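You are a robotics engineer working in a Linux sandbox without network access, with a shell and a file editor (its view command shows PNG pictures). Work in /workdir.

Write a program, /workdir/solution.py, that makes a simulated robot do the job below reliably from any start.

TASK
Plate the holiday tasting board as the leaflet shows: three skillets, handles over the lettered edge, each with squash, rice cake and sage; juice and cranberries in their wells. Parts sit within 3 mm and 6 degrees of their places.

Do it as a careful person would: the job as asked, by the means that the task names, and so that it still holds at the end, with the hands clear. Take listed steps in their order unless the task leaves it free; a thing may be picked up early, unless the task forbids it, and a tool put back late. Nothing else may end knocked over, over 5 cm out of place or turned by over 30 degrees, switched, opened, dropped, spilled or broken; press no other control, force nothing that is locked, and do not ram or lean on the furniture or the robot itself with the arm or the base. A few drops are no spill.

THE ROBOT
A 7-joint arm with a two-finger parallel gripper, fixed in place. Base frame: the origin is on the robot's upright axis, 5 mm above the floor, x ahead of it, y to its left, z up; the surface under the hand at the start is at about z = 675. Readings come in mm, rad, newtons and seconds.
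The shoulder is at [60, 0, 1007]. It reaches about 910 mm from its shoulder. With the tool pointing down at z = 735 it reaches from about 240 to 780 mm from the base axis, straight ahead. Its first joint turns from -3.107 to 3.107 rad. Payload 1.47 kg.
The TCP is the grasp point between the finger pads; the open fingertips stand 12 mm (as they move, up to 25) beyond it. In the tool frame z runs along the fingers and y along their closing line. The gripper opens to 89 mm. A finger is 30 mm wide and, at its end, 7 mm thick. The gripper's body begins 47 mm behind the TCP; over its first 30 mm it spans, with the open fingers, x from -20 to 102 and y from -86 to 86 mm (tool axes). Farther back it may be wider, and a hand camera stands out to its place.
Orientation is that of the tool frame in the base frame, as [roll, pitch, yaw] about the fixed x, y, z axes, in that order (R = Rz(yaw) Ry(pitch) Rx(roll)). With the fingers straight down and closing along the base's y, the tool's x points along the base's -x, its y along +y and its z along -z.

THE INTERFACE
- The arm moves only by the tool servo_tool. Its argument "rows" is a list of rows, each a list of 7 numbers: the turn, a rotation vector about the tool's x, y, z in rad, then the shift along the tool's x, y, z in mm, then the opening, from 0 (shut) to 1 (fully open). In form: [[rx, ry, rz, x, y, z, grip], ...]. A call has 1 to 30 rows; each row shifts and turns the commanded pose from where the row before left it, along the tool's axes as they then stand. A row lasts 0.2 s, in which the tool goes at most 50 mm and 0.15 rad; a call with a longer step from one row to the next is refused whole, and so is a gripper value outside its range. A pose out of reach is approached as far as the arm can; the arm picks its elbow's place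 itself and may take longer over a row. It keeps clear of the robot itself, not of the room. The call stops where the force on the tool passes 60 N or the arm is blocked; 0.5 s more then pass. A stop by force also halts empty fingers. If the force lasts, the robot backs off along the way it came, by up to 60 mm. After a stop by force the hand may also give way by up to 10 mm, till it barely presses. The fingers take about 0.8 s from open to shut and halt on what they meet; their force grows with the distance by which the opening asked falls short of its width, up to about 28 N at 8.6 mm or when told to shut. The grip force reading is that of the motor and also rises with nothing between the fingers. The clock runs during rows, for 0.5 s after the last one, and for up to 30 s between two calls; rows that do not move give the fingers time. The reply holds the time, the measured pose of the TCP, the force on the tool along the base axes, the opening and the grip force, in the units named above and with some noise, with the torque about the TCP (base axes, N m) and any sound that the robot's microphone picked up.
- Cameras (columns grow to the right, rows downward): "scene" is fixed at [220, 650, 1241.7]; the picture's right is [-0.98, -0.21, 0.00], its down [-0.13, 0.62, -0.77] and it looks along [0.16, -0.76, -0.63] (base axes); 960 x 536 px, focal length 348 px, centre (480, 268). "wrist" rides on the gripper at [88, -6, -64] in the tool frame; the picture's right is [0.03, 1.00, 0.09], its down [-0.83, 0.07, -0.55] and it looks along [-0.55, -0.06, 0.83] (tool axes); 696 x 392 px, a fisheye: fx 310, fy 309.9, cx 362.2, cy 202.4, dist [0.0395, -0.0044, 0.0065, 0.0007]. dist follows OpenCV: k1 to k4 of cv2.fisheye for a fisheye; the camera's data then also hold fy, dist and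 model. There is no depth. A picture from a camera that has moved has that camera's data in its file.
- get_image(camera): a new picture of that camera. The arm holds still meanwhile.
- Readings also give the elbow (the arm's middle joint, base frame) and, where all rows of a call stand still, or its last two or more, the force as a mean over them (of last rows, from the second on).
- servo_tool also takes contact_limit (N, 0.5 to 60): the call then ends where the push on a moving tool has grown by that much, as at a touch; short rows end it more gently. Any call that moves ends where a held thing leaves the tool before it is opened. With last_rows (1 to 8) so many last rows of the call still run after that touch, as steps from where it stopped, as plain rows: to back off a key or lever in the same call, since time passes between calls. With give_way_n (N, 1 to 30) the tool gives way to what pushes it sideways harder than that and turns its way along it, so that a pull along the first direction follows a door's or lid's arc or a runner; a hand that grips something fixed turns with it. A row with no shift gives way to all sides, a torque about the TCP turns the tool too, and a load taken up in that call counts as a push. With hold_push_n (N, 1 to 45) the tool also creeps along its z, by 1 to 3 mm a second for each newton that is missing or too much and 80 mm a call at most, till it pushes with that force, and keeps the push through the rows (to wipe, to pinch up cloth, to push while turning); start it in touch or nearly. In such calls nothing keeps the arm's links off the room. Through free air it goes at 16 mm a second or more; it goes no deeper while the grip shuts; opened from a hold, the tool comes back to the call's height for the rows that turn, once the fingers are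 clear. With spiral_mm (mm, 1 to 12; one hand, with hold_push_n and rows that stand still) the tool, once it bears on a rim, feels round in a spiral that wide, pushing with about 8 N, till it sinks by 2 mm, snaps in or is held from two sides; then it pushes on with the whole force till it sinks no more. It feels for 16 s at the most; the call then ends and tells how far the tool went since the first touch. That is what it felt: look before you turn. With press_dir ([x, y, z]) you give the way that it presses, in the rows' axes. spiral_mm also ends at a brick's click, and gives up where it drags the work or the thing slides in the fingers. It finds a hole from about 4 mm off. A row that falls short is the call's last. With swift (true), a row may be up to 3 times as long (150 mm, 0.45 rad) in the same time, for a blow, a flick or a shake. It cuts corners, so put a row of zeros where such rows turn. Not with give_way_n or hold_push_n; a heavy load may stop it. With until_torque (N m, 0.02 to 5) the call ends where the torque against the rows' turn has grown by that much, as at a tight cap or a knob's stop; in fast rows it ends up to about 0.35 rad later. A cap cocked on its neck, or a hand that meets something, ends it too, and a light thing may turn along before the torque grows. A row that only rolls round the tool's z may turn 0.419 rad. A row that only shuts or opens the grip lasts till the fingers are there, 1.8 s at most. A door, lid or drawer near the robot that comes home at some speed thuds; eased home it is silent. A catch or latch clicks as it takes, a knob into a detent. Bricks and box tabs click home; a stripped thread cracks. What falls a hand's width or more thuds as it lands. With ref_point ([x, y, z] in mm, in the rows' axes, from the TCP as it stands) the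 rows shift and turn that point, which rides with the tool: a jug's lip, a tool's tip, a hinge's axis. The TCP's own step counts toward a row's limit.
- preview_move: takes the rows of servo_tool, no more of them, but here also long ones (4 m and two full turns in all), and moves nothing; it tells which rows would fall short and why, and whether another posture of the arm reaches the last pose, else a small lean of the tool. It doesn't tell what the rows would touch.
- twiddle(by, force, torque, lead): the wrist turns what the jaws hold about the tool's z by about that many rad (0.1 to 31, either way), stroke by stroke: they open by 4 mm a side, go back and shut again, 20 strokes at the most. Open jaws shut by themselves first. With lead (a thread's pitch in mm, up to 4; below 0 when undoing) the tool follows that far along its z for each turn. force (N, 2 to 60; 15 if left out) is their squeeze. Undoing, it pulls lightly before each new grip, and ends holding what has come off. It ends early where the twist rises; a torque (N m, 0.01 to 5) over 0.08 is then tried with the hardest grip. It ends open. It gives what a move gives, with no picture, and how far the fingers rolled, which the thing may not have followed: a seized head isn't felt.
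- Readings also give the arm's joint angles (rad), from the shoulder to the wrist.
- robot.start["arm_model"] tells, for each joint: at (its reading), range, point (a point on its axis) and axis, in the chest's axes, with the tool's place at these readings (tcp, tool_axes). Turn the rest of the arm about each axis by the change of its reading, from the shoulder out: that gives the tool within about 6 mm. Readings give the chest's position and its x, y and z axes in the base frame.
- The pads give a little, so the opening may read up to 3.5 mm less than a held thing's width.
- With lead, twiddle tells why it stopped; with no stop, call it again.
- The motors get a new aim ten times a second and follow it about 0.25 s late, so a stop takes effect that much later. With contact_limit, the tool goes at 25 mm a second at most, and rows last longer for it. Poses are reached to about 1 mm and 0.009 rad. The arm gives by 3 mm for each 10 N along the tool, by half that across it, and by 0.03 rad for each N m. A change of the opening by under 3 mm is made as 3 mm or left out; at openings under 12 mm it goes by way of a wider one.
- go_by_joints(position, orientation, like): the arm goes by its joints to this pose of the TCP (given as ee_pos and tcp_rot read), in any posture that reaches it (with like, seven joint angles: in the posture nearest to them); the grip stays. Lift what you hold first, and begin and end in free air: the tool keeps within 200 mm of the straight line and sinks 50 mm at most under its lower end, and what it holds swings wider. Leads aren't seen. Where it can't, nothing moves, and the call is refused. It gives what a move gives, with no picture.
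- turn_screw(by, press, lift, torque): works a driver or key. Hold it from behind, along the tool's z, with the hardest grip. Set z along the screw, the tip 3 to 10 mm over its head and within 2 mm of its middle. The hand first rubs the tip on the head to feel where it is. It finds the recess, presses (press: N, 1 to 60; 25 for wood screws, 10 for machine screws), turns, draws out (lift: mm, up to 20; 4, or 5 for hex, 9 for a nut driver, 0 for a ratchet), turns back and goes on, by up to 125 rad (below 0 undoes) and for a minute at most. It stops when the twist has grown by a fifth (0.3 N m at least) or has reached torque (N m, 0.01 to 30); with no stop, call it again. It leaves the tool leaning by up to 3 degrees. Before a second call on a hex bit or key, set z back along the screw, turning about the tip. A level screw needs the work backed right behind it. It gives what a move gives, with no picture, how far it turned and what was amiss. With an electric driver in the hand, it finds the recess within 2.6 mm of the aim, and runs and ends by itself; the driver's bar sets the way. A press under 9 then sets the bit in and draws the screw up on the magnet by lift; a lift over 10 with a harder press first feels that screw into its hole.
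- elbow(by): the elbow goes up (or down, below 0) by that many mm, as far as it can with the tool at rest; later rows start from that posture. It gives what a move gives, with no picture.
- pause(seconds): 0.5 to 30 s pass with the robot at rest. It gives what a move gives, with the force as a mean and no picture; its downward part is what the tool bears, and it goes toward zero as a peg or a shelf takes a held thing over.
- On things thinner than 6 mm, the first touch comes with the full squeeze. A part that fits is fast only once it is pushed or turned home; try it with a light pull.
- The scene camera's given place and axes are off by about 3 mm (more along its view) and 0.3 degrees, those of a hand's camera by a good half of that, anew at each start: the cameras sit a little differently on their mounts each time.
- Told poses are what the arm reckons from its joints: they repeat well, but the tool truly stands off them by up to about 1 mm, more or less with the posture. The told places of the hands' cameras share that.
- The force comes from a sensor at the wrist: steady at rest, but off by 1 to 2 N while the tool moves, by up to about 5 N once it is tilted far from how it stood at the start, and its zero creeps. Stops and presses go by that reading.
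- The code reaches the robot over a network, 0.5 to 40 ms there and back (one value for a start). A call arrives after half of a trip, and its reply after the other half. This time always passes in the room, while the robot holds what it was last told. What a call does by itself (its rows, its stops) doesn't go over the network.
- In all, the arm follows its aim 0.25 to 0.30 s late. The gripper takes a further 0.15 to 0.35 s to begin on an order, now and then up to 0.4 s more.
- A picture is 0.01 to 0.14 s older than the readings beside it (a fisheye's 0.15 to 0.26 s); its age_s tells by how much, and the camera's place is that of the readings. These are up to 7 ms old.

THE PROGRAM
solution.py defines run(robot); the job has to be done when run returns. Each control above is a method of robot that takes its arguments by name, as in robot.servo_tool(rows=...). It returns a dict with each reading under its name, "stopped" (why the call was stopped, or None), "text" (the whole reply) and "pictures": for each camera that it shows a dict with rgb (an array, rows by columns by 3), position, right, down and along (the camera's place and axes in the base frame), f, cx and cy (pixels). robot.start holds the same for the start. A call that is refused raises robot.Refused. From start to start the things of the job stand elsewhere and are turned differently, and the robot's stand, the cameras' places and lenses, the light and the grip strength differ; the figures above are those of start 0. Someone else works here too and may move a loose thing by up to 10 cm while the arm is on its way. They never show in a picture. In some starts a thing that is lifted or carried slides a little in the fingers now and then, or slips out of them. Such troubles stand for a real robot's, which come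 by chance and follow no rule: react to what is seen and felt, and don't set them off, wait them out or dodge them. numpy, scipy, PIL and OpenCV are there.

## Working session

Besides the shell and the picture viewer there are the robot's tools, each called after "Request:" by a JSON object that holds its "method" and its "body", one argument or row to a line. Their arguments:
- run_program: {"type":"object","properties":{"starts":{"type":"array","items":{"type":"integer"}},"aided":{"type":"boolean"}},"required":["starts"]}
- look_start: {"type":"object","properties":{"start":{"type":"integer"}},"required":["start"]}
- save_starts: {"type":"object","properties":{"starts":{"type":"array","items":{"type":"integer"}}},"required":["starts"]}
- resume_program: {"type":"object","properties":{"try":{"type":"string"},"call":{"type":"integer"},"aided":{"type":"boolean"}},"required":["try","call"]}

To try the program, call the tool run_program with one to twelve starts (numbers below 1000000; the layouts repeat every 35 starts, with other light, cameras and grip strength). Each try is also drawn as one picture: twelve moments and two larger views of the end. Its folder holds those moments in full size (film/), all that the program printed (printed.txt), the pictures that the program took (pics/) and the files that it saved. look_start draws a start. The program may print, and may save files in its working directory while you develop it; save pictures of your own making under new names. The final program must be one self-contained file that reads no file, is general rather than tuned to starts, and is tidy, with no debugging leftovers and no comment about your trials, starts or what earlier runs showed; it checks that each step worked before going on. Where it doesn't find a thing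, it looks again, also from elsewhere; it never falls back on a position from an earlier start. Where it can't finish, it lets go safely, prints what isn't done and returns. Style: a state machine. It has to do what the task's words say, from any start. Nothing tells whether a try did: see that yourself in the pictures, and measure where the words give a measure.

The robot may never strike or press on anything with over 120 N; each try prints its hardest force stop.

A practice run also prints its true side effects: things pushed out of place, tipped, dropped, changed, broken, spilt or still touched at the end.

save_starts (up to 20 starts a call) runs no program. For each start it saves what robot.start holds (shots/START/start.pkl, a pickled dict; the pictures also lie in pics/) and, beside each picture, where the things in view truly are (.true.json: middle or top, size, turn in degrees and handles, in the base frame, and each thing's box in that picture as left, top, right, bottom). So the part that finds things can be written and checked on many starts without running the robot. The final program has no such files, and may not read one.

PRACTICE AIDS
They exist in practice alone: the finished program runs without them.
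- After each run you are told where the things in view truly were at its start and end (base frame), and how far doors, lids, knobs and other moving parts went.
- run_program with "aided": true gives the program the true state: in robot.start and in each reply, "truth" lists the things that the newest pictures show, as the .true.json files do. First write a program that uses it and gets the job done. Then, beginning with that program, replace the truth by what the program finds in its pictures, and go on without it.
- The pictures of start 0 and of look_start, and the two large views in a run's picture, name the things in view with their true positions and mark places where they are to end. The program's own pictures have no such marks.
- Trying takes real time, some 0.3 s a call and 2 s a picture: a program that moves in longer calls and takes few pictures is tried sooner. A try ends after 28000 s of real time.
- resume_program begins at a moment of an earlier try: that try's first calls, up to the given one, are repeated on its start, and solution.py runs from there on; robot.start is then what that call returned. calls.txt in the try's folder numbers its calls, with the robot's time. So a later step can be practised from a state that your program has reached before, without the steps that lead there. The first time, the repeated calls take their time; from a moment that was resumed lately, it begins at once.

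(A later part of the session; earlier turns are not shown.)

```bash
cd /workdir && cat src/a_core.py src/b_things.py
```

```text
"""Plates the holiday tasting board as its leaflet shows.

The hand's camera finds the table, the board and the parts. A state machine then takes the parts
in the leaflet's order (skillets, squash, rice cakes, sage, then pot and bottles), and for each
one looks, grips, carries, sets down and measures the result. Lengths are in mm, angles in rad.
"""
from dataclasses import dataclass, field
from enum import Enum, auto
from functools import cached_property, lru_cache, partial
from itertools import combinations_with_replacement

import cv2
import numpy as np
from scipy import ndimage
from scipy.optimize import least_squares
from scipy.spatial.transform import Rotation

# ---------------------------------------------------------------------------------- geometry

UP = np.array([0.0, 0.0, 1.0])
DOWNWARD = np.diag([1.0, -1.0, -1.0])
SHOULDER = np.array([60.0, 0.0, 1007.0])


def wrap(angle, period=2 * np.pi):
    return (angle + period / 2) % period - period / 2


def norm(vector):
    return np.linalg.norm(vector, axis=-1)


def heading(angle):
    return np.stack([np.cos(angle), np.sin(angle), np.zeros_like(angle)], axis=-1)


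def circle(count):
    return heading(np.linspace(0, 2 * np.pi, count, endpoint=False))


def grid(xs, ys, zs):
    return np.stack(np.meshgrid(xs, ys, zs), axis=-1).reshape(-1, 3).astype(float)


def about(axis, angle):
    return Rotation.from_euler(axis, angle).as_matrix()


def azimuth(point):
    return np.arctan2(point[1] - SHOULDER[1], point[0] - SHOULDER[0])


def span(point):
    """Level distance from the shoulder."""
    return norm((point - SHOULDER)[:2])


def polar(distance, angle, z):
    return SHOULDER * [1, 1, 0] + distance * heading(angle) + z * UP


class Pose:
    """A rigid placement: position p and rotation matrix R."""

    def __init__(self, p=(0.0, 0.0, 0.0), R=None):
        self.p = np.array(p, float)
        self.R = np.eye(3) if R is None else R

    def __matmul__(self, other):
        if isinstance(other, Pose):
            return Pose(self.p + self.R @ other.p, self.R @ other.R)
        return self.p + np.asarray(other) @ self.R.T

    def inverse(self):
        return Pose(-self.p @ self.R, self.R.T)

    def shifted(self, step):
        return Pose(self.p + step, self.R)

    def at_height(self, z):
        return Pose([self.p[0], self.p[1], z], self.R)

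    @property
    def yaw(self):
        return np.arctan2(self.R[1, 0], self.R[0, 0])

    @property
    def tilt(self):
        """Angle between the z axis and straight up."""
        return np.arccos(np.clip(self.R[2, 2], -1, 1))


def apart(a, b):
    """Level distance between two poses."""
    return norm((a.p - b.p)[:2])


def upright(point, yaw=0.0):
    cos, sin = np.cos(yaw), np.sin(yaw)
    return Pose(point, np.array([[cos, -sin, 0.0], [sin, cos, 0.0], [0.0, 0.0, 1.0]]))


def tool_pose(point, yaw, pitch=0.0, roll=0.0):
    """Fingers down, camera on the side of yaw; pitch swings the fingers to that side."""
    return Pose(point, DOWNWARD @ about("ZYX", [-yaw, pitch, roll]))


def tool_angles(pose):
    """Yaw (counted from the arm's own direction, as the last joint does), pitch and roll."""
    yaw, pitch, roll = Rotation.from_matrix(DOWNWARD @ pose.R).as_euler("ZYX")
    return np.array([wrap(-yaw - azimuth(pose.p)), pitch, roll])


# --------------------------------------------------------------------------------------- arm

UPPER_ARM, FOREARM, WRIST_OFFSET, TOOL_LENGTH = 297.7, 351.2, 76.0, 247.0
FULL_OPENING = 89.0
WRIST_REACH = 640.0
FARTHEST = 900.0  # nothing farther from the shoulder can be taken


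class Setback(Exception):
    """A step did not work out."""


def tip_length(opening):
    """How far the fingertips stand beyond the TCP: they swing on links of 55 mm."""
    return np.sqrt(55.0 ** 2 - ((opening - 18.3) / 2) ** 2) - 29.7


def wrist_centre(pose):
    """The wrist's centre, from the shoulder, with the wrist's offset turned outward."""
    axis = pose.R[:, 2]
    flange = pose.p - TOOL_LENGTH * axis - SHOULDER
    across = flange - (flange @ axis) * axis
    return flange - WRIST_OFFSET * across / max(norm(across), 1.0)


def spare_reach(pose):
    return WRIST_REACH - norm(wrist_centre(pose))


def elbow_up_joints(pose):
    """Rough joint angles that reach the pose with the elbow straight up."""
    wrist = wrist_centre(pose)
    d = np.clip(norm(wrist), 140.0, WRIST_REACH)
    lift = np.arccos((UPPER_ARM ** 2 + d ** 2 - FOREARM ** 2) / (2 * UPPER_ARM * d))
    bend = np.arccos((d ** 2 - UPPER_ARM ** 2 - FOREARM ** 2) / (2 * UPPER_ARM * FOREARM))
    shoulder = np.arctan2(norm(wrist[:2]), wrist[2]) - lift - 0.177
    elbow = bend + 0.4
    base = np.arctan2(wrist[1], wrist[0])
    lean = np.arcsin(pose.R[:, 2] @ heading(base))
    return [base, shoulder, 0.0, elbow, 0.0, np.pi - shoulder - elbow - lean, wrap(base - pose.yaw)]


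class Arm:
    """Moves the tool through poses of the base frame and keeps the latest readings."""

    def __init__(self, robot):
        self.robot = robot
        self.read(robot.start)
        self.aim = self.pose
        self.asked_opening = FULL_OPENING

    def read(self, reply):
        self.pose = Pose(reply["ee_pos"], about("xyz", reply["tcp_rot"]))
        self.opening = reply["opening"]
        self.squeeze = reply["finger_force"]
        self.force = np.array(reply["ft_force"])
        self.joints = reply["joint angles"]
        self.stopped = reply["stopped"]

    def rows(self, poses):
        grip = min(1.0, max(0.0, self.asked_opening / FULL_OPENING))
        steps = [a.inverse() @ b for a, b in zip([self.aim] + poses, poses)]
        return [[float(v) for v in (*Rotation.from_matrix(s.R).as_rotvec(), *s.p, grip)]
                for s in steps]

    def divide(self, waypoints, step):
        poses = []
        for a, b in zip([self.aim] + waypoints, waypoints):
            turn = Rotation.from_matrix(a.R.T @ b.R).as_rotvec()
            count = max(1, int(np.ceil(max(norm(b.p - a.p) / step, norm(turn) / 0.148))))
            poses += [Pose(a.p + t * (b.p - a.p), a.R @ Rotation.from_rotvec(t * turn).as_matrix())
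                      for t in np.arange(1, count + 1) / count]
        return poses

    def move(self, waypoints, step=48.0, settle=0, touch=None):
        """Goes through the waypoints by rows of at most step; False if it was stopped."""
        poses = self.divide(waypoints, step)
        poses += poses[-1:] * settle
        guard = {} if touch is None else {"contact_limit": touch}
        for first in range(0, len(poses), 30):
            batch = poses[first:first + 30]
            self.read(self.robot.servo_tool(rows=self.rows(batch), **guard))
            miss = batch[-1].inverse() @ self.pose
            if self.stopped or norm(miss.p) > 5 or Rotation.from_matrix(miss.R).magnitude() > 0.04:
                self.aim = self.aim_after_stop([self.aim] + batch)
                return False
            self.aim = batch[-1]
        if settle:
            self.ease_aim()
        return True

    def aim_after_stop(self, poses):
        """A stop leaves the commanded pose on the rows' line, level with the tool."""
        a, b = poses[0], poses[-1]
        way = b.p - a.p
        if np.abs(a.R - b.R).max() > 0.02 or norm(way) < 0.5:
            return self.pose
        point = a.p + way * ((self.pose.p - a.p) @ way) / (way @ way)
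        return Pose(point, b.R) if norm(point - self.pose.p) < 2 else self.pose

    def ease_aim(self):
        """Keeps the record of the commanded pose from drifting away from the measured one."""
        miss = self.aim.inverse() @ self.pose
        self.aim = self.aim @ Pose(0.25 * miss.p, (Rotation.from_matrix(miss.R) ** 0.25).as_matrix())

    def can_reach(self, waypoints):
        kept = np.unique(np.linspace(0, len(waypoints) - 1, 30).round().astype(int))
        try:
            reply = self.robot.preview_move(rows=self.rows([waypoints[i] for i in kept]))
        except self.robot.Refused:
            return False
        return "row" not in str(reply.get("would fall short", ""))

    def set_opening(self, opening):
        self.asked_opening = min(opening, FULL_OPENING)
        self.read(self.robot.servo_tool(rows=[[0.0] * 6 + self.rows([self.aim])[0][6:]]))
        if self.stopped:
            self.aim = self.pose

    def grip(self, asked):
        """Closes to this opening, and on in small steps till the jaws bear on something."""
        for _ in range(6):
            self.set_opening(asked)
            self.read(self.robot.pause(seconds=0.5))
            if self.squeeze > 1.3:
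                return
            asked -= 0.7 - self.squeeze / 2.7
            self.set_opening(self.opening + 3.5)

    @property
    def gripping(self):
        return self.squeeze > 0.45 and self.opening > 2 and "left the tool" not in (self.stopped or "")

    def raise_elbow(self, pose):
        """Goes by the joints to the pose, in the posture that leaves the joints most room."""
        angles = Rotation.from_matrix(pose.R).as_euler("xyz")
        try:
            self.read(self.robot.go_by_joints(position=pose.p.tolist(), orientation=angles.tolist(),
                                              like=[float(q) for q in elbow_up_joints(pose)]))
        except self.robot.Refused:
            return False
        self.aim = self.pose if self.stopped else pose
        return not self.stopped

    @property
    def twisted(self):
        return abs(self.joints[2]) > 1.3 or abs(self.joints[4]) > 2.0


# ------------------------------------------------------------------------------------ things
# Proportions for a board of 320 x 180 x 22. The real width and height factors are measured.
# A part's frame stands in the middle of its foot; a skillet's handle lies along -y, as does the
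# board's lettered edge; the sage's long leaves lie along x.

BOARD_HALF = (160.0, 90.0)
BOARD_THICKNESS = 22.0
TRAY_FLOOR, TRAY_RIM = 3.3, 11.2
LEAFLET_DEPTH, LEAFLET_HEIGHT = 0.34, 0.58  # shares of its width
POT_WINDOW = 19.5  # radius of the clear middle of the lid

# half-widths at distances from the middle; the leaf's are shares of its length
SKILLET_HANDLE = [(45, 7.3), (55, 6.1), (77.8, 8.25), (82, 7.1), (85, 4.1), (86, 0)]
SAGE_LEAF = [(0.38, 0.25), (0.55, 0.283), (0.68, 0.265), (0.8, 0.21), (0.92, 0.11), (1.0, 0)]
SAGE_LEAF_LENGTHS, SAGE_LEAF_HEIGHT = [24.0, 21.3], 4.5

# x, y and radius of the board's wells
SKILLET_WELLS = [(-102.0, -28.0, 34.7), (0.0, -28.0, 34.7), (102.0, -28.0, 34.7)]
BOTTLE_WELLS = [(0.0, 55.7, 17.6), (-61.3, 55.7, 17.6), (-122.6, 55.7, 17.6)]
POT_WELLS = [(97.5, 53.8, 24.3)]
WELLS = SKILLET_WELLS + BOTTLE_WELLS + POT_WELLS


@dataclass(frozen=True, eq=False)
class Kind:
    name: str
    profile: tuple       # (radius, height) of the outline, from the foot up
    wells: list          # where the parts of this kind belong
    seat: float          # height of the foot over the board's top when it is in place
    period: float = 0.0  # the turn after which it looks the same again; 0 if round
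    food: bool = False   # comes on the tray
    pinch: float = 13.0  # how far under its width the jaws are asked to close
    tolerance: float = 2.0  # seen farther than this from its place, it is set down anew

    @property
    def radius(self):
        return max(r for r, _ in self.profile)

    @property
    def height(self):
        return self.profile[-1][1]


SKILLET = Kind("skillet", ((33.3, 0), (33.6, 8), (42.0, 21), (41.6, 22)), SKILLET_WELLS, -8.0,
               period=2 * np.pi, tolerance=2.3)
SQUASH = Kind("squash", ((22.5, 0), (24.3, 3), (24.3, 13), (22.5, 16)), SKILLET_WELLS, -4.0,
              food=True, pinch=1.1)
RICE = Kind("rice cake", ((19.0, 0), (20.0, 2), (20.0, 18), (19.0, 20)), SKILLET_WELLS, 12.0,
            food=True, pinch=3.5)
SAGE = Kind("sage", ((24.0, 0), (24.0, 6), (7.5, 8), (7.5, 20)), SKILLET_WELLS, 31.5,
            period=np.pi, food=True, pinch=0.8)
POT = Kind("cranberry pot", ((20.5, 0), (24.0, 29), (25.5, 30), (25.5, 35)), POT_WELLS, -6.3,
           pinch=0.55)
BOTTLE = Kind("juice bottle", ((15.5, 0), (16.7, 2), (16.7, 55), (14.5, 63), (8.7, 73), (9.2, 74),
                               (9.2, 86)), BOTTLE_WELLS, -8.0, tolerance=2.8)
KINDS = [SKILLET, SQUASH, RICE, SAGE, POT, BOTTLE]
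STACK = [SKILLET, SQUASH, RICE, SAGE]

# A bottle on its side: the frame stands on the ground under its middle, with x toward the cap.
FALLEN = Kind("fallen bottle", ((43.0, 0), (43.0, 33.4)), [], 0.0, period=2 * np.pi)


@dataclass(eq=False)
class Part:
    kind: Kind
    pose: Pose
    well: int = None      # which of its kind's wells it has been set down at
    placed: bool = False  # and was seen to sit right
    held: bool = False
    dangles: bool = False  # a skillet that has swung down in the fingers
    missed_at: Pose = None  # where it was not seen under the fingers
    tries: int = 0
    failed_grasps: list = field(default_factory=list)


class World:
    """What is known of the table and the things on it."""

    def __init__(self):
        self.table = None    # height of its top
        self.board = None    # pose of the middle of its top
        self.leaflet = None  # pose of the middle of its lower edge, x to the rear
        self.leaflet_width = 0.0
        self.wide = 1.0
        self.tall = 1.0
        self.parts = []
        self.handles_slip = False  # a skillet has swung down when held by its handle
        self.well_shifts = {}  # how far each well is seen off the board's pose, from close by
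        self.tray_spots = []   # points known to lie on the tray's floor
        self.table_spots = []  # and on the table's top

    @property
    def scale(self):
        return np.array([self.wide, self.wide, self.tall])

    def of_kind(self, kind):
        return [part for part in self.parts if part.kind is kind]

    def place(self, kind, well):
        x, y, _ = kind.wells[well]
        place = self.board @ Pose(self.scale * [x, y, kind.seat])
        return place.shifted(self.well_shifts.get(kind.wells[well], 0.0))

    def centres(self, kind, well):
        """What a part is centred on: its place on the board, and each part that lies under it."""
        below = [self.at_well(k, well) for k in STACK[:STACK.index(kind)]] if kind.food else []
        return [self.place(kind, well)] + [part.pose for part in below if part is not None]

    def goal(self, kind, well):
        """The place, shifted halfway to the parts under it."""
        place, *below = self.centres(kind, well)
        middle = np.mean([pose.p for pose in below or [place]], axis=0)
        return place.shifted((middle - place.p) * [0.5, 0.5, 0])

    def error(self, part):
        """How far, and by what angle, a part is off its place."""
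        centres, period = self.centres(part.kind, part.well), part.kind.period
        return (max(apart(part.pose, centre) for centre in centres),
                abs(wrap(part.pose.yaw - self.board.yaw, period)) if period else 0.0)

    def ground(self, kind):
        """The height at which parts of this kind stand to begin with."""
        return self.table + kind.food * TRAY_FLOOR * self.tall

    def support(self, kind, point):
        """The height at which a part of this kind would stand at this point."""
        if not self.over_board(point):
            on_tray = any(norm((spot - point)[:2]) < 45 for spot in self.tray_spots)
            return self.table + on_tray * TRAY_FLOOR * self.tall
        for well in range(len(kind.wells)):
            if apart(self.place(kind, well), Pose(point)) < (30 if kind.food else 4):
                top = next((k for k in STACK if not self.at_well(k, well)), kind) if kind.food else kind
                return self.place(top, well).p[2]
        return self.board.p[2]

    @property
    def stood_up(self):
        """Where a fallen bottle's frame goes, in the frame of the bottle once it stands."""
        return Pose([BOTTLE.radius * self.wide, 0, FALLEN.radius * self.tall], about("y", -np.pi / 2))

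    def at_well(self, kind, well):
        return next((part for part in self.of_kind(kind) if part.well == well), None)

    def is_filled(self, kind, well):
        return any(part.placed and part.well == well for part in self.of_kind(kind))

    def over_board(self, point):
        return all(np.abs((self.board.inverse() @ point)[:2]) < self.wide * np.array(BOARD_HALF))

    def middle(self, kind, pose):
        return pose @ (self.scale * [0, -22 if kind is SKILLET else 0, kind.height / 2])

    def move_board(self, pose, well_shifts):
        """Takes in a new sight of the board; what has been set down on it goes along."""
        offsets = {part: self.place(part.kind, part.well).inverse() @ part.pose
                   for part in self.parts if part.well is not None}
        self.board, self.well_shifts = pose, well_shifts
        for part, offset in offsets.items():
            part.pose = self.place(part.kind, part.well) @ offset

    def obstacles(self, without=None):
        """Upright blocks with rounded corners: x, y, yaw, half sizes, rounding, top."""
        blocks = [(0, 0, 0, 5000, 5000, 0, self.table)]

        def add(pose, x, y, half_x, half_y, rounding, top):
            at = pose @ (self.scale * [x, y, top])
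            blocks.append((at[0], at[1], pose.yaw, half_x * self.wide, half_y * self.wide,
                           rounding * self.wide, at[2]))

        if self.board is not None:
            add(self.board, 0, 0, *BOARD_HALF, 0, 0)
        if self.leaflet is not None:
            depth, height = self.leaflet_width * np.array([LEAFLET_DEPTH, LEAFLET_HEIGHT])
            for t in np.arange(12) / 12:
                at = self.leaflet @ [(1.15 + t) * depth / 2, 0, (t + 1 / 12) * height]
                blocks.append((at[0], at[1], self.leaflet.yaw, (1.15 - t) * depth / 2,
                               self.leaflet_width / 2 + 8, 3, at[2]))
        for part in self.parts:
            if part is without:
                continue
            if part.kind is SKILLET:
                add(part.pose, 0, -60, 0, 18, 8.5, 22)
            if part.kind is FALLEN:
                add(part.pose, 0, 0, FALLEN.radius * self.tall / self.wide, BOTTLE.radius, 0,
                    FALLEN.height * self.wide / self.tall)
            elif part.kind is SKILLET and without is not None and without.kind.food:
                for turn in np.arange(16) * np.pi / 8:
                    add(part.pose @ upright(0 * UP, turn), 40.3, 0, 0, 7, 1.7, 22)
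            else:
                for radius, z in part.kind.profile[1:]:
                    add(part.pose, 0, 0, 0, 0, radius, z)
        return Obstacles(np.array(blocks, float))


class Obstacles:
    def __init__(self, blocks):
        self.blocks = blocks

    def gaps(self, points):
        """Level distance from each point to each block near them, and its height over the block."""
        middle = points[:, :2].mean(axis=0)
        extent = norm(points[:, :2] - middle).max() + 40
        b = self.blocks
        b = b[norm(b[:, :2] - middle) < extent + norm(b[:, 3:5]) + b[:, 5]]
        dx, dy = points[:, :1] - b[:, 0], points[:, 1:2] - b[:, 1]
        cos, sin = np.cos(b[:, 2]), np.sin(b[:, 2])
        u = np.maximum(np.abs(cos * dx + sin * dy) - b[:, 3], 0)
        v = np.maximum(np.abs(cos * dy - sin * dx) - b[:, 4], 0)
        return np.hypot(u, v) - b[:, 5], points[:, 2:] - b[:, 6]

    def clearance(self, points):
        aside, above = self.gaps(points)
        return np.where(aside > 0, np.maximum(aside, above), above).min()

    def lift_needed(self, points, margin_aside, margin_above):
        aside, above = self.gaps(points)
        return (margin_above - above)[aside < margin_aside].max()


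def part_shapes(world, kind):
    """The convex pieces of a part, each as a set of points."""
    if kind is FALLEN:
        return [world.stood_up.inverse() @ part_points(world, BOTTLE)]
    ring = circle(16)
    shapes = [np.vstack([ring * radius + z * UP for radius, z in kind.profile] + [ring * kind.radius / 2])]
    if kind is SKILLET:
        shapes.append(grid([-8, 8], np.linspace(-86, -42, 5), [13, 21]))
    return [shape * world.scale for shape in shapes]


def part_points(world, kind):
    return np.vstack(part_shapes(world, kind))
```

```bash
cd /workdir && cat src/d_plan.py
```

```text
# ---------------------------------------------------------------------------------- planning

PAD_HALF_WIDTH = 15.0


@lru_cache
def finger_points(opening):
    """Points on both fingers, in the tool frame."""
    inner, tip = opening / 2, tip_length(opening)
    across = np.linspace(-PAD_HALF_WIDTH, PAD_HALF_WIDTH, 5)
    one = np.vstack([grid(across, [inner, inner + 7], [tip, tip - 8]),
                     grid(across, [inner, inner + 12], [tip - 17, tip - 28]),
                     grid(across[::2], [inner + 18], [tip - 40])])
    return np.vstack([one, one * [1, -1, 1]])


@lru_cache
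def body_points(opening):
    """Points on the finger links, the gripper's body, the camera and the wrist."""
    inner, tip = opening / 2, tip_length(opening)
    link = np.vstack([grid([-20, 0, 20], [inner + 30], [tip - 53]),
                      grid([-20, 0, 20], [inner + 42, max(inner + 42, 68)], [-47])])
    ring = circle(24)
    return np.vstack([link, link * [1, -1, 1],
                      grid(np.linspace(-20, 20, 4), np.linspace(-40, 40, 7), [-47]),
                      grid(np.linspace(30, 106, 7), np.linspace(-28, 28, 5), [-47]),
                      grid([110], np.linspace(-28, 28, 5), [-75, -100]),
                      ring * [40, 54, 0] - [0, 0, 72], ring * [44, 54, 0] - [0, 0, 110],
                      ring * 50 - [0, 0, 160], ring * 55 - [0, 0, 220], ring * 60 - [0, 0, 290]])


def hand_points(opening):
    return np.vstack([finger_points(opening), body_points(opening)])


def hand_shapes(opening):
    """The pieces of the hand that its camera sees, each as a set of points."""
    inner, tip = opening / 2, tip_length(opening)
    across = [-PAD_HALF_WIDTH, PAD_HALF_WIDTH + 1]
    knuckle = grid(across, [inner, inner + 19], [tip - 42])
    pad = np.vstack([grid(across, [inner, inner + 8], [tip + 1]),
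                     grid(across, [inner + 13], [tip - 15]), knuckle])
    link = np.vstack([knuckle, grid([-20, 20], [inner + 34], [tip - 53]),
                      grid([-20, 20], [0.4 * inner, inner + 44], [-47]),
                      grid([-20, 20], [0, 70], [-75])])
    palm = grid([-22, 26], [-45, 0, 45], [-50, -75])
    return [pad, link, pad * [1, -1, 1], link * [1, -1, 1], palm]


@dataclass
class Hold:
    """One way to hold a part."""
    tool: Pose    # the tool in the part's frame
    width: float  # expected width between the pads
    gap: float    # how much wider the fingers stand as they come
    cost: float
    slack: float = 10.0  # how much wider they stand as they go
    drop: float = 0.0    # how far over its seat on the board the part is let go
    hinged: bool = False  # the part can swing down between the pads


def pad_hold(point, yaw, pitch, width, gap, cost=0.0, **release):
    """The pads close on the upright line through point and reach down to its height."""
    R = tool_pose([0, 0, 0], yaw, pitch).R
    corner = -PAD_HALF_WIDTH * np.sign(pitch)
    on_line = R @ [corner * min(abs(pitch) / 0.7, 0.85), 0, tip_length(width)]
    lowest = R @ [corner, 0, tip_length(width)]
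    tool = Pose(point - np.array([on_line[0], on_line[1], lowest[2]]), R)
    return Hold(tool, width, gap, cost + 4 * abs(pitch) + 6 * pitch ** 2, **release)


def handle_hold(world, pitch):
    """The handle holds level only between pads that reach deep, and as near the pan as they can.

    The camera stands over the pan, toward which a positive pitch points the fingers. Their tips
    just clear the board's edge.
    """
    ahead, rise = PAD_HALF_WIDTH * np.cos(pitch), PAD_HALF_WIDTH * abs(np.sin(pitch))
    distance = 45.5 * world.wide + ahead + max(0.0, -20 * np.tan(pitch))
    over_edge = (BOARD_HALF[1] + SKILLET_WELLS[0][1] + 1) * world.wide - distance
    height = rise + 2.0
    if pitch >= 0:
        height = max(height, -SKILLET.seat * world.tall + 0.8 + max(0.0, over_edge) * np.tan(pitch))
    R = tool_pose(0 * UP, np.pi / 2, pitch).R
    width = 17.3 * world.wide
    return Hold(Pose([0, -distance, height] - tip_length(width) * R[:, 2], R), width, 16,
                4 * abs(pitch - 0.1) + 6 * pitch ** 2 + 25 * world.handles_slip, hinged=True)


def rim_hold(world, side, angle):
    """The pads pinch the skillet's leaning wall, and let go before the outer one meets the board."""
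    lean, width, slack = np.arctan(0.81 * world.wide / world.tall), 5.5, 5.0
    R = tool_pose(0 * UP, angle + side * np.pi / 2, 0, side * lean).R
    tool = Pose(world.scale * (32.0 * heading(angle) + 12.5 * UP) - tip_length(width) * R[:, 2], R)
    drop = 1.0 - SKILLET.seat * world.tall - (tool @ finger_points(width + slack))[:, 2].min()
    return Hold(tool, width, 9, 10.0 * (not world.handles_slip), slack, drop)


def holds(world, part):
    kind, wide, tall = part.kind, world.wide, world.tall
    over_rim = (TRAY_RIM - TRAY_FLOOR) * tall + 1.5
    if kind is SKILLET:
        return ([handle_hold(world, pitch) for pitch in np.arange(-2, 10) / 10]
                + [rim_hold(world, side, angle) for angle in np.radians(np.arange(-45, 226, 15))
                   for side in (1, -1)])
    if kind is FALLEN:
        return [pad_hold(4 * UP, 0, -pitch, 34.5 * wide, 14, -6 * pitch)
                for pitch in (0.35, 0.45, 0.55)]
    if kind is SQUASH:
        # Beside a squash, the skillet's wall leaves room for the fingertips only near the top.
        over_wall = 12.7 * tall
        height, gap = ((over_wall, 3.5) if world.over_board(part.pose.p)
                       else (max(over_rim, 16 * tall - 6), 9))
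        return [pad_hold(height * UP, 0, pitch, 48.1 * wide, gap, 10 * pitch,
                         slack=2.8, drop=max(0.0, over_wall - height))
                for pitch in np.arange(0, 0.61, 0.1)]
    if kind is RICE:
        return [pad_hold((over_rim + 0.5) * UP, 0, pitch, 39.5 * wide, 10, slack=13)
                for pitch in np.arange(0, 0.73, 0.12)]
    if kind is SAGE:
        return [pad_hold(over_rim * UP, np.pi / 4 + skew, pitch,
                         wide * np.hypot(10.3 * np.cos(skew), 15.1 * np.sin(skew)), 12, 6 * abs(skew))
                for skew in np.radians(np.arange(-75, 91, 15)) for pitch in np.arange(0, 0.73, 0.12)]
    if kind is POT:
        return [pad_hold(18 * tall * UP, 0, pitch, 50.5 * wide, 12)
                for pitch in np.arange(0, 1.06, 0.15)]
    return [pad_hold(73 * tall * UP, 0, pitch, 19.3 * wide, 16) for pitch in np.arange(0, 1.06, 0.15)]


def same_poses(kind, pose):
    """All poses in which the part looks as it does in this one."""
    turns = np.arange(0, 2 * np.pi - 1e-6, kind.period or np.pi / 12)
    return [pose @ upright([0, 0, 0], turn) for turn in turns]


def approach(pose, distance):
    """The pose from which the fingers go straight in: from above, in the plane of the pads."""
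    closing = pose.R[:, 1]
    way = UP - (UP @ closing) * closing
    return pose.shifted(distance * way / norm(way))


def posture_cost(pose, headroom=0.0):
    """How awkward the pose is for the arm; infinite if it is out of reach."""
    spare = min(spare_reach(pose), spare_reach(pose.shifted(headroom * UP)))
    twist = abs(tool_angles(pose)[0])
    cramp = min(norm(wrist_centre(pose)[:2]), span(pose @ [105, 0, -60]))
    if spare < 0 or twist > 3.3 or cramp < 105 or pose.tilt < np.radians(108):
        return np.inf
    return (2 * max(0, 1 - spare / 30) + 20 * max(0, twist - 2.6) ** 2 + 0.1 * twist
            + 3 * max(0, 1 - (cramp - 105) / 100))


def grasp_cost(pose, opening, obstacles):
    cost = posture_cost(pose, headroom=45)
    if not np.isfinite(cost):
        return cost
    aside, above = obstacles.gaps(pose @ finger_points(opening))
    finger_room = aside[above < 0.5].min(initial=50)
    body_room = obstacles.clearance(pose @ body_points(opening))
    if finger_room < 1 or body_room < 2:
        return np.inf
    return cost + 8 * max(0, 1 - finger_room / 10) ** 2 + 8 * max(0, 1 - body_room / 25) ** 2


@dataclass
class Plan:
    hold: Hold
    pick: Pose  # of the tool
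    put: Pose
    well: int   # None if the part is only set aside
    cost: float


def targets(world, part, well):
    """Poses of the part at that well, or else at free places from which it is easy to take."""
    if well is not None:
        return same_poses(part.kind, world.goal(part.kind, well))
    kind = BOTTLE if part.kind is FALLEN else part.kind
    spots = world.tray_spots if kind.food else world.table_spots
    obstacles = world.obstacles(without=part)
    points = part_points(world, kind) * [1.2, 1.2, 1] + 5 * UP
    easy = min(holds(world, Part(kind, Pose())), key=lambda hold: hold.cost)
    poses = [upright((a + b) / 2, part.pose.yaw + turn)
             for a, b in combinations_with_replacement(spots, 2) for turn in np.arange(12) * np.pi / 6]
    poses = [pose for pose in poses if 330 < span(pose.p) < 620 and obstacles.clearance(pose @ points) > 4
             and grasp_cost(pose @ easy.tool, easy.width + easy.gap, obstacles) < 2]
    return [pose @ world.stood_up for pose in poses] if part.kind is FALLEN else poses


def put_costs(hold, poses, obstacles):
    """The cost and the tool's pose for each of the part's poses that the hold allows."""
    puts = [(pose @ hold.tool).shifted(hold.drop * UP) for pose in poses]
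    costs = [grasp_cost(put, hold.width + hold.slack, obstacles) for put in puts]
    return [(cost, put) for cost, put in zip(costs, puts) if np.isfinite(cost)]


def best_plan(world, part, well):
    """The easiest way to bring the part to that well, or aside; None if there is none."""
    obstacles, poses = world.obstacles(without=part), targets(world, part, well)
    best = None
    for hold in sorted(holds(world, part), key=lambda hold: hold.cost):
        if best is not None and hold.cost > best.cost:
            break
        picks = [pose @ hold.tool for pose in same_poses(part.kind, part.pose)]
        picks = [(grasp_cost(pick, hold.width + hold.gap, obstacles) + failure_cost(part, pick), pick)
                 for pick in picks]
        picks = [(cost, pick) for cost, pick in picks if np.isfinite(cost)]
        for put_cost, put in put_costs(hold, poses, obstacles) if picks else []:
            for pick_cost, pick in picks:
                cost = hold.cost + put_cost + pick_cost + 0.15 * abs(wrap(put.yaw - pick.yaw))
                if best is None or cost < best.cost:
                    best = Plan(hold, pick, put, well, cost)
    return best


def failure_cost(part, pick):
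    return sum(6.0 for failed in part.failed_grasps
               if norm(failed.p - pick.p) < 25 and np.abs(failed.R - pick.R).max() < 0.3)


def route(start, goal, points, obstacles, margin=14.0):
    """Waypoints round the base from start to goal, as low as the things in the way allow."""
    a, b = (np.array([span(pose.p), azimuth(pose.p), pose.p[2], *tool_angles(pose)])
            for pose in (start, goal))
    d = b - a
    travel = np.hypot(d[0], d[1] * max(a[0], b[0]))
    count = int(max(travel / 42, (abs(d[1] + d[3]) + norm(d[4:])) / 0.14)) + 1

    def waypoint(t, z):
        distance, angle, _, yaw, pitch, roll = a + t * d
        pose = tool_pose(polar(distance, angle, z), angle + yaw, pitch, roll)
        for _ in range(60):
            if spare_reach(pose) >= (0 if 0 < t < 1 else -4):
                break
            pose = pose.shifted(-5 * heading(angle))
        return pose

    steps = np.linspace(0, 1, count + 1)
    heights = a[2] + steps * d[2]
    if travel > 2 or count > 1:
        for _ in range(2):
            lifts = [obstacles.lift_needed(waypoint(t, z) @ points, 18.0, margin)
                     for t, z in zip(steps, heights)]
            heights = np.maximum(heights, ndimage.maximum_filter1d(heights + lifts, 3))
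    return [waypoint(t, z) for t, z in zip(steps, heights)] + [goal]


CAMERA_IN_TOOL = np.array([88.0, 0.0, -67.0])
SIGHT_IN_TOOL = np.array([-np.sin(0.33), 0.0, np.cos(0.33)])  # passes well clear of the fingers


def viewpoint(point, distance, yaw, points, obstacles):
    """A tool pose that shows the point from about that distance and yaw, from above if it can."""
    found = []
    for turn in np.radians(np.arange(-150, 181, 30)):
        for pitch in (0.3, 0.1, 0.45, 0.6, 0.8, 1.0):
            for farther in (0, 35, 70, 130):
                R = tool_pose([0, 0, 0], yaw + turn, pitch).R
                pose = Pose(point - R @ (CAMERA_IN_TOOL + (distance + farther) * SIGHT_IN_TOOL), R)
                cost = 0.5 * posture_cost(pose) + 1.5 * abs(turn) + 4 * abs(pitch - 0.3) + farther / 40
                if np.isfinite(cost):
                    found.append((cost, pose))
    for _, pose in sorted(found, key=lambda option: option[0]):
        if obstacles.clearance(pose @ points) > 20:
            return pose
    raise Setback("there is no place to look from")
```

```bash
cd /workdir && sed -n 1,300p src/e_job.py
```

```text
# --------------------------------------------------------------------------------------- job

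SWEEP_STEP = np.radians(15)
ANGLE_TOLERANCE = np.radians(3.5)
LIMIT, ANGLE_LIMIT = 2.8, np.radians(5)
MOST_TRIES, MOST_SETBACKS = 8, 40


class State(Enum):
    SURVEY = auto()
    CALIBRATE = auto()
    TAKE_STOCK = auto()
    CHOOSE = auto()
    LOOK = auto()
    SEARCH = auto()
    GRASP = auto()
    CARRY = auto()
    FIND_BOARD = auto()
    SET_DOWN = auto()
    SET_ASIDE = auto()
    CHECK = auto()
    INSPECT = auto()
    DONE = auto()


class Job:
    """The state machine: each state is the method of its name, and returns the next state."""

    def __init__(self, robot):
        self.robot = robot
        self.arm = Arm(robot)
        self.world = World()
        self.home = self.arm.pose
        self.world.table = self.home.p[2] - 200
        self.mount = Pose()    # how the camera sits off its told pose
        self.sweep_views = {}
        self.sweeps = 0
        self.part = None       # the part in work, with its well and plan
        self.well = None
        self.plan = None
        self.board_in_doubt = False
        self.board_just_found = False
        self.inspections = 0
        self.setbacks = 0

    def run(self):
        state = State.SURVEY
        while state is not State.DONE and self.setbacks < MOST_SETBACKS:
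            try:
                state = getattr(self, state.name.lower())()
            except (Setback, self.robot.Refused) as setback:
                print(f"{state.name}: {setback}")
                state = self.recover()
        self.finish()

    # ---- moving and looking

    @property
    def holding(self):
        return self.part is not None and self.part.held

    def carried_points(self):
        """The hand and what it holds, in the tool frame."""
        tool, held = self.plan.hold.tool, part_points(self.world, self.part.kind)
        angles = (0.7, 1.4) if self.part.dangles else ()
        held = np.vstack([held] + [swung(tool, angle) @ held for angle in angles])
        return np.vstack([hand_points(self.arm.opening), tool.inverse() @ held])

    def rest_pose(self, angle):
        return tool_pose(polar(450, angle, self.world.table + 260), angle, 0.2)

    def travel(self, goal, settle=0):
        """Takes the empty hand to the goal."""
        arm, obstacles = self.arm, self.world.obstacles()
        points = hand_points(arm.asked_opening)
        way = route(arm.aim, goal, points, obstacles)
        if arm.twisted and norm(goal.p - arm.aim.p) > 200 or not arm.can_reach(way):
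            clear = polar(min(span(arm.aim.p), 490), azimuth(arm.aim.p), self.world.table + 230)
            arm.move(route(arm.aim, Pose(clear, arm.aim.R), points, obstacles))
            arm.raise_elbow(self.rest_pose(azimuth(goal.p)))
            way = route(arm.aim, goal, points, obstacles)
        if not arm.move(way, settle=settle):
            raise Setback(f"the hand did not get there: {arm.stopped}")

    def picture(self, of_held=False):
        hidden = hand_shapes(self.arm.opening)
        if self.holding and not of_held:
            hidden += [self.plan.hold.tool.inverse() @ (1.1 * shape)
                       for shape in part_shapes(self.world, self.part.kind)]
        return View(self.robot.get_image(camera="wrist")["pictures"]["wrist"], self.mount,
                    [self.arm.pose @ points for points in hidden])

    def look_at(self, point, distance, yaw):
        points = np.vstack([hand_points(self.arm.asked_opening), hand_points(FULL_OPENING)])
        self.travel(viewpoint(point, distance, yaw, points, self.world.obstacles()), settle=2)
        if self.arm.asked_opening < FULL_OPENING:
            self.arm.set_opening(FULL_OPENING)
        return self.picture()

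    def look_at_part(self, kind, pose, yaw):
        return self.look_at(self.world.middle(kind, pose), 180 if kind.food else 230, yaw)

    def sweep(self, middle, half_angle):
        """Adds views on a zigzag round the base, and returns them all.

        A sweep that starts afresh looks from far where the one before looked from near.
        """
        self.sweeps += not self.sweep_views
        low, high = np.rint(np.clip(middle + np.radians([-half_angle, half_angle]), -2.1, 2.1) / SWEEP_STEP)
        steps = [step for step in range(int(low), int(high) + 1) if step not in self.sweep_views]
        if azimuth(self.arm.pose.p) > middle:
            steps.reverse()
        for step in steps:
            distance, pitch = (530, 0.75) if (step + self.sweeps) % 2 else (410, 0.42)
            angle = step * SWEEP_STEP
            self.travel(tool_pose(polar(distance, angle, self.world.table + 230), angle, pitch), settle=2)
            self.sweep_views[step] = self.picture()
        return list(self.sweep_views.values())

    # ---- finding out what is where

    def survey(self):
        world, angle = self.world, azimuth(self.home.p)
        world.table, world.board = self.home.p[2] - 230, None
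        self.sweep_views = {}
        self.arm.asked_opening = FULL_OPENING
        self.arm.raise_elbow(self.rest_pose(angle))
        for half_angle in (45, 75, 120):
            views = self.sweep(angle, half_angle)
            table = find_table(views)
            score, board, wide = find_board(views, polar(300, angle, table + 20), 760,
                                            np.arange(0.86, 1.22, 0.02))
            if score > 0.4:
                world.table, world.board, world.wide = table, board, wide
                return State.CALIBRATE
        raise Setback("the board is not to be seen")

    def calibrate(self):
        world = self.world
        views = [view for view in self.sweep(azimuth(world.board.p), 55)
                 if view.shows(world.board @ board_outline(world.wide).points).mean() > 0.5
                 and norm((view.pose.p - world.board.p)[:2]) < 250]
        views += [self.look_at(world.board.p, 300, azimuth(world.board.p) + turn) for turn in (-2, 0, 2)]
        world.board, world.wide, self.mount, worst = calibrate(views, world.board, world.wide, False)
        if worst > 0.6:
            raise Setback("the views of the board do not agree")
        between_wells = world.board @ (world.wide * np.array([48.0, 22.0, 0.0]))
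        height = self.feel_height(between_wells, 30)
        if height is None:
            raise Setback("the board is not felt where it was seen")
        board = world.board.at_height(height)
        world.board, world.wide, self.mount, _ = calibrate(views, board, world.wide, True)
        for view in self.sweep_views.values():
            view.pose = view.told @ self.mount
        return State.TAKE_STOCK

    def feel_height(self, spot, margin):
        """The height of a surface near this spot, by a light touch; None if nothing is felt."""
        arm = self.arm
        arm.set_opening(18.0)
        yaw = azimuth(spot) + wrap(self.world.board.yaw - azimuth(spot), np.pi)
        touching = tool_pose(spot + tip_length(arm.opening) * UP, yaw)
        self.travel(touching.shifted(margin * UP), settle=1)
        for step, back in ((1.5, 3.0), (0.6, 60.0)):
            touched = not arm.move([touching.shifted(-margin / 2 * UP)], step=step, touch=2)
            height = arm.pose.p[2]
            arm.move([touching.at_height(height + back)], settle=1)
        return height - tip_length(arm.opening) if touched else None

    def take_stock(self):
        world = self.world
        for half_angle in (55, 85, 110):
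            views = self.sweep(azimuth(world.board.p), half_angle)
            world.tall = measure_tall(views, world.board, world.wide)
            world.table = world.board.p[2] - BOARD_THICKNESS * world.tall
            world.leaflet, world.leaflet_width = find_leaflet(views, world)
            self.list_parts(views)
            if len(world.parts) == sum(len(kind.wells) for kind in KINDS):
                break
            self.sweep_views = {}
        world.tray_spots = [part.pose.p for part in world.parts if part.kind.food]
        world.table_spots = [part.pose.p for part in world.parts if not part.kind.food]
        return State.CHOOSE

    def list_parts(self, views):
        """The best matches have the first claim to a spot; the food lies together on the tray."""
        world, matches = self.world, []
        for kind in KINDS:
            ground = world.board.at_height(world.ground(kind)).p
            matches += [(score, kind, pose)
                        for score, pose in find_parts(views, kind, world.scale, ground, 760, 2.0)]
        world.parts = []
        for score, kind, pose in sorted(matches, key=lambda match: -match[0]):
            food = [apart(part.pose, pose) for part in world.parts if part.kind.food and kind.food]
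            if (score > 0.55 and len(world.of_kind(kind)) < len(kind.wells)
                    and min(food, default=0) < 230
                    and world.obstacles().clearance(pose @ np.array([10 * UP])) > 5):
                world.parts.append(Part(kind, pose))

    def choose(self):
        """Takes up the first place, in the leaflet's order, that is still to be filled."""
        if self.board_in_doubt:
            return State.FIND_BOARD
        for kind in KINDS:
            for well in range(len(kind.wells)):
                tasks = [task for task in self.tasks(kind, well) if task[0].tries < MOST_TRIES]
                if tasks:
                    self.part, self.well = min(tasks, key=lambda task: self.effort(*task))
                    return State.LOOK
        self.part = None
        return State.INSPECT

    def tasks(self, kind, well):
        """The moves, as (part, well), of which any one is the next step toward filling this place."""
        world = self.world
        layers = STACK if kind in STACK else [kind]
        below, above = layers[:layers.index(kind)], layers[layers.index(kind) + 1:]
        if world.is_filled(kind, well) or not all(world.is_filled(k, well) for k in below):
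            return []
        on_top = [world.at_well(k, well) for k in above if world.at_well(k, well)]
        if on_top:
            return [(on_top[-1], None)]
        if world.at_well(kind, well):
            return [(world.at_well(kind, well), well)]
        fallen = [(part, None) for part in world.of_kind(FALLEN) if kind is BOTTLE]
        return fallen + [(part, well) for part in world.of_kind(kind) if part.well is None]

    def effort(self, part, well):
        plan = best_plan(self.world, part, well)
        return (100 if plan is None else plan.cost) + span(part.pose.p) / 500 + 2 * part.tries

    def make_plan(self):
        """Straight to the well if that is easy enough, else by way of a free place."""
        direct = None if self.well is None else best_plan(self.world, self.part, self.well)
        if direct is not None and direct.cost < 12:
            return direct
        aside = best_plan(self.world, self.part, None)
        return aside if direct is None or aside is not None and aside.cost + 6 < direct.cost else direct

    def look(self):
        """Measures the part from close by, and notes what else has been moved."""
        part = self.part
        part.tries += 1
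        plan = self.make_plan()
        expected = part.pose
        view = self.look_at_part(part.kind, expected, plan.pick.yaw if plan else azimuth(expected.p))
        self.note_moved_parts(view)
        if apart(part.pose, expected) > 25:
            return State.LOOK
        if not self.measure(view, part, 25):
            return State.SEARCH
        self.plan = self.make_plan()
        if self.plan is None:
            raise Setback(f"there is no way to take the {part.kind.name}")
        return State.GRASP

    def measure(self, view, part, within):
        """Updates the part's pose, if the view shows it that near to where it is thought to be."""
        scale = self.world.scale
        for _, pose in find_parts([view], part.kind, scale, part.pose.p, within + 110, 1.0, sure=0.8):
            if apart(pose, part.pose) < within:
                pose, share = measure_part(view, part.kind, scale, pose, part.well is not None)
                if share > 0.45:
                    part.pose = pose
                    return True
        return False

    def note_moved_parts(self, view):
        world = self.world
        for kind in KINDS:
            loose = [part for part in world.of_kind(kind) if part.well is None]
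            if not loose:
                continue
            ground = view.pose.at_height(world.ground(kind)).p
            found = find_parts([view], kind, world.scale, ground, 260, 1.5)
            for score, pose in found:
                missing = [part for part in loose if apart(part.pose, pose) < 130
                           and all(apart(part.pose, seen) > 10 for _, seen in found)]
                if (score > 0.72 and missing and not world.over_board(pose.p)
                        and all(apart(part.pose, pose) > 10 for part in world.parts)):
                    min(missing, key=lambda part: apart(part.pose, pose)).pose = pose

    def search(self):
        """Looks for the part round where it was last, then all over the table."""
        world, part = self.world, self.part
        print(f"SEARCH: the {part.kind.name} is not where it was")
        part.well, part.placed = None, False
        angle = azimuth(part.pose.p)
        last = polar(np.clip(span(part.pose.p), 300, 700), angle, world.table)
        views = [self.look_at(last + side * heading(angle + np.pi / 2), 320, angle) for side in (-70, 70)]
        found = find_stray(views, world, part, 280)
        if found is None:
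            self.sweep_views = {}
            found = find_stray(self.sweep(azimuth(world.board.p), 85), world, part, 900)
        if found is None:
            part.tries += 3
        else:
            part.kind, part.pose = found
```

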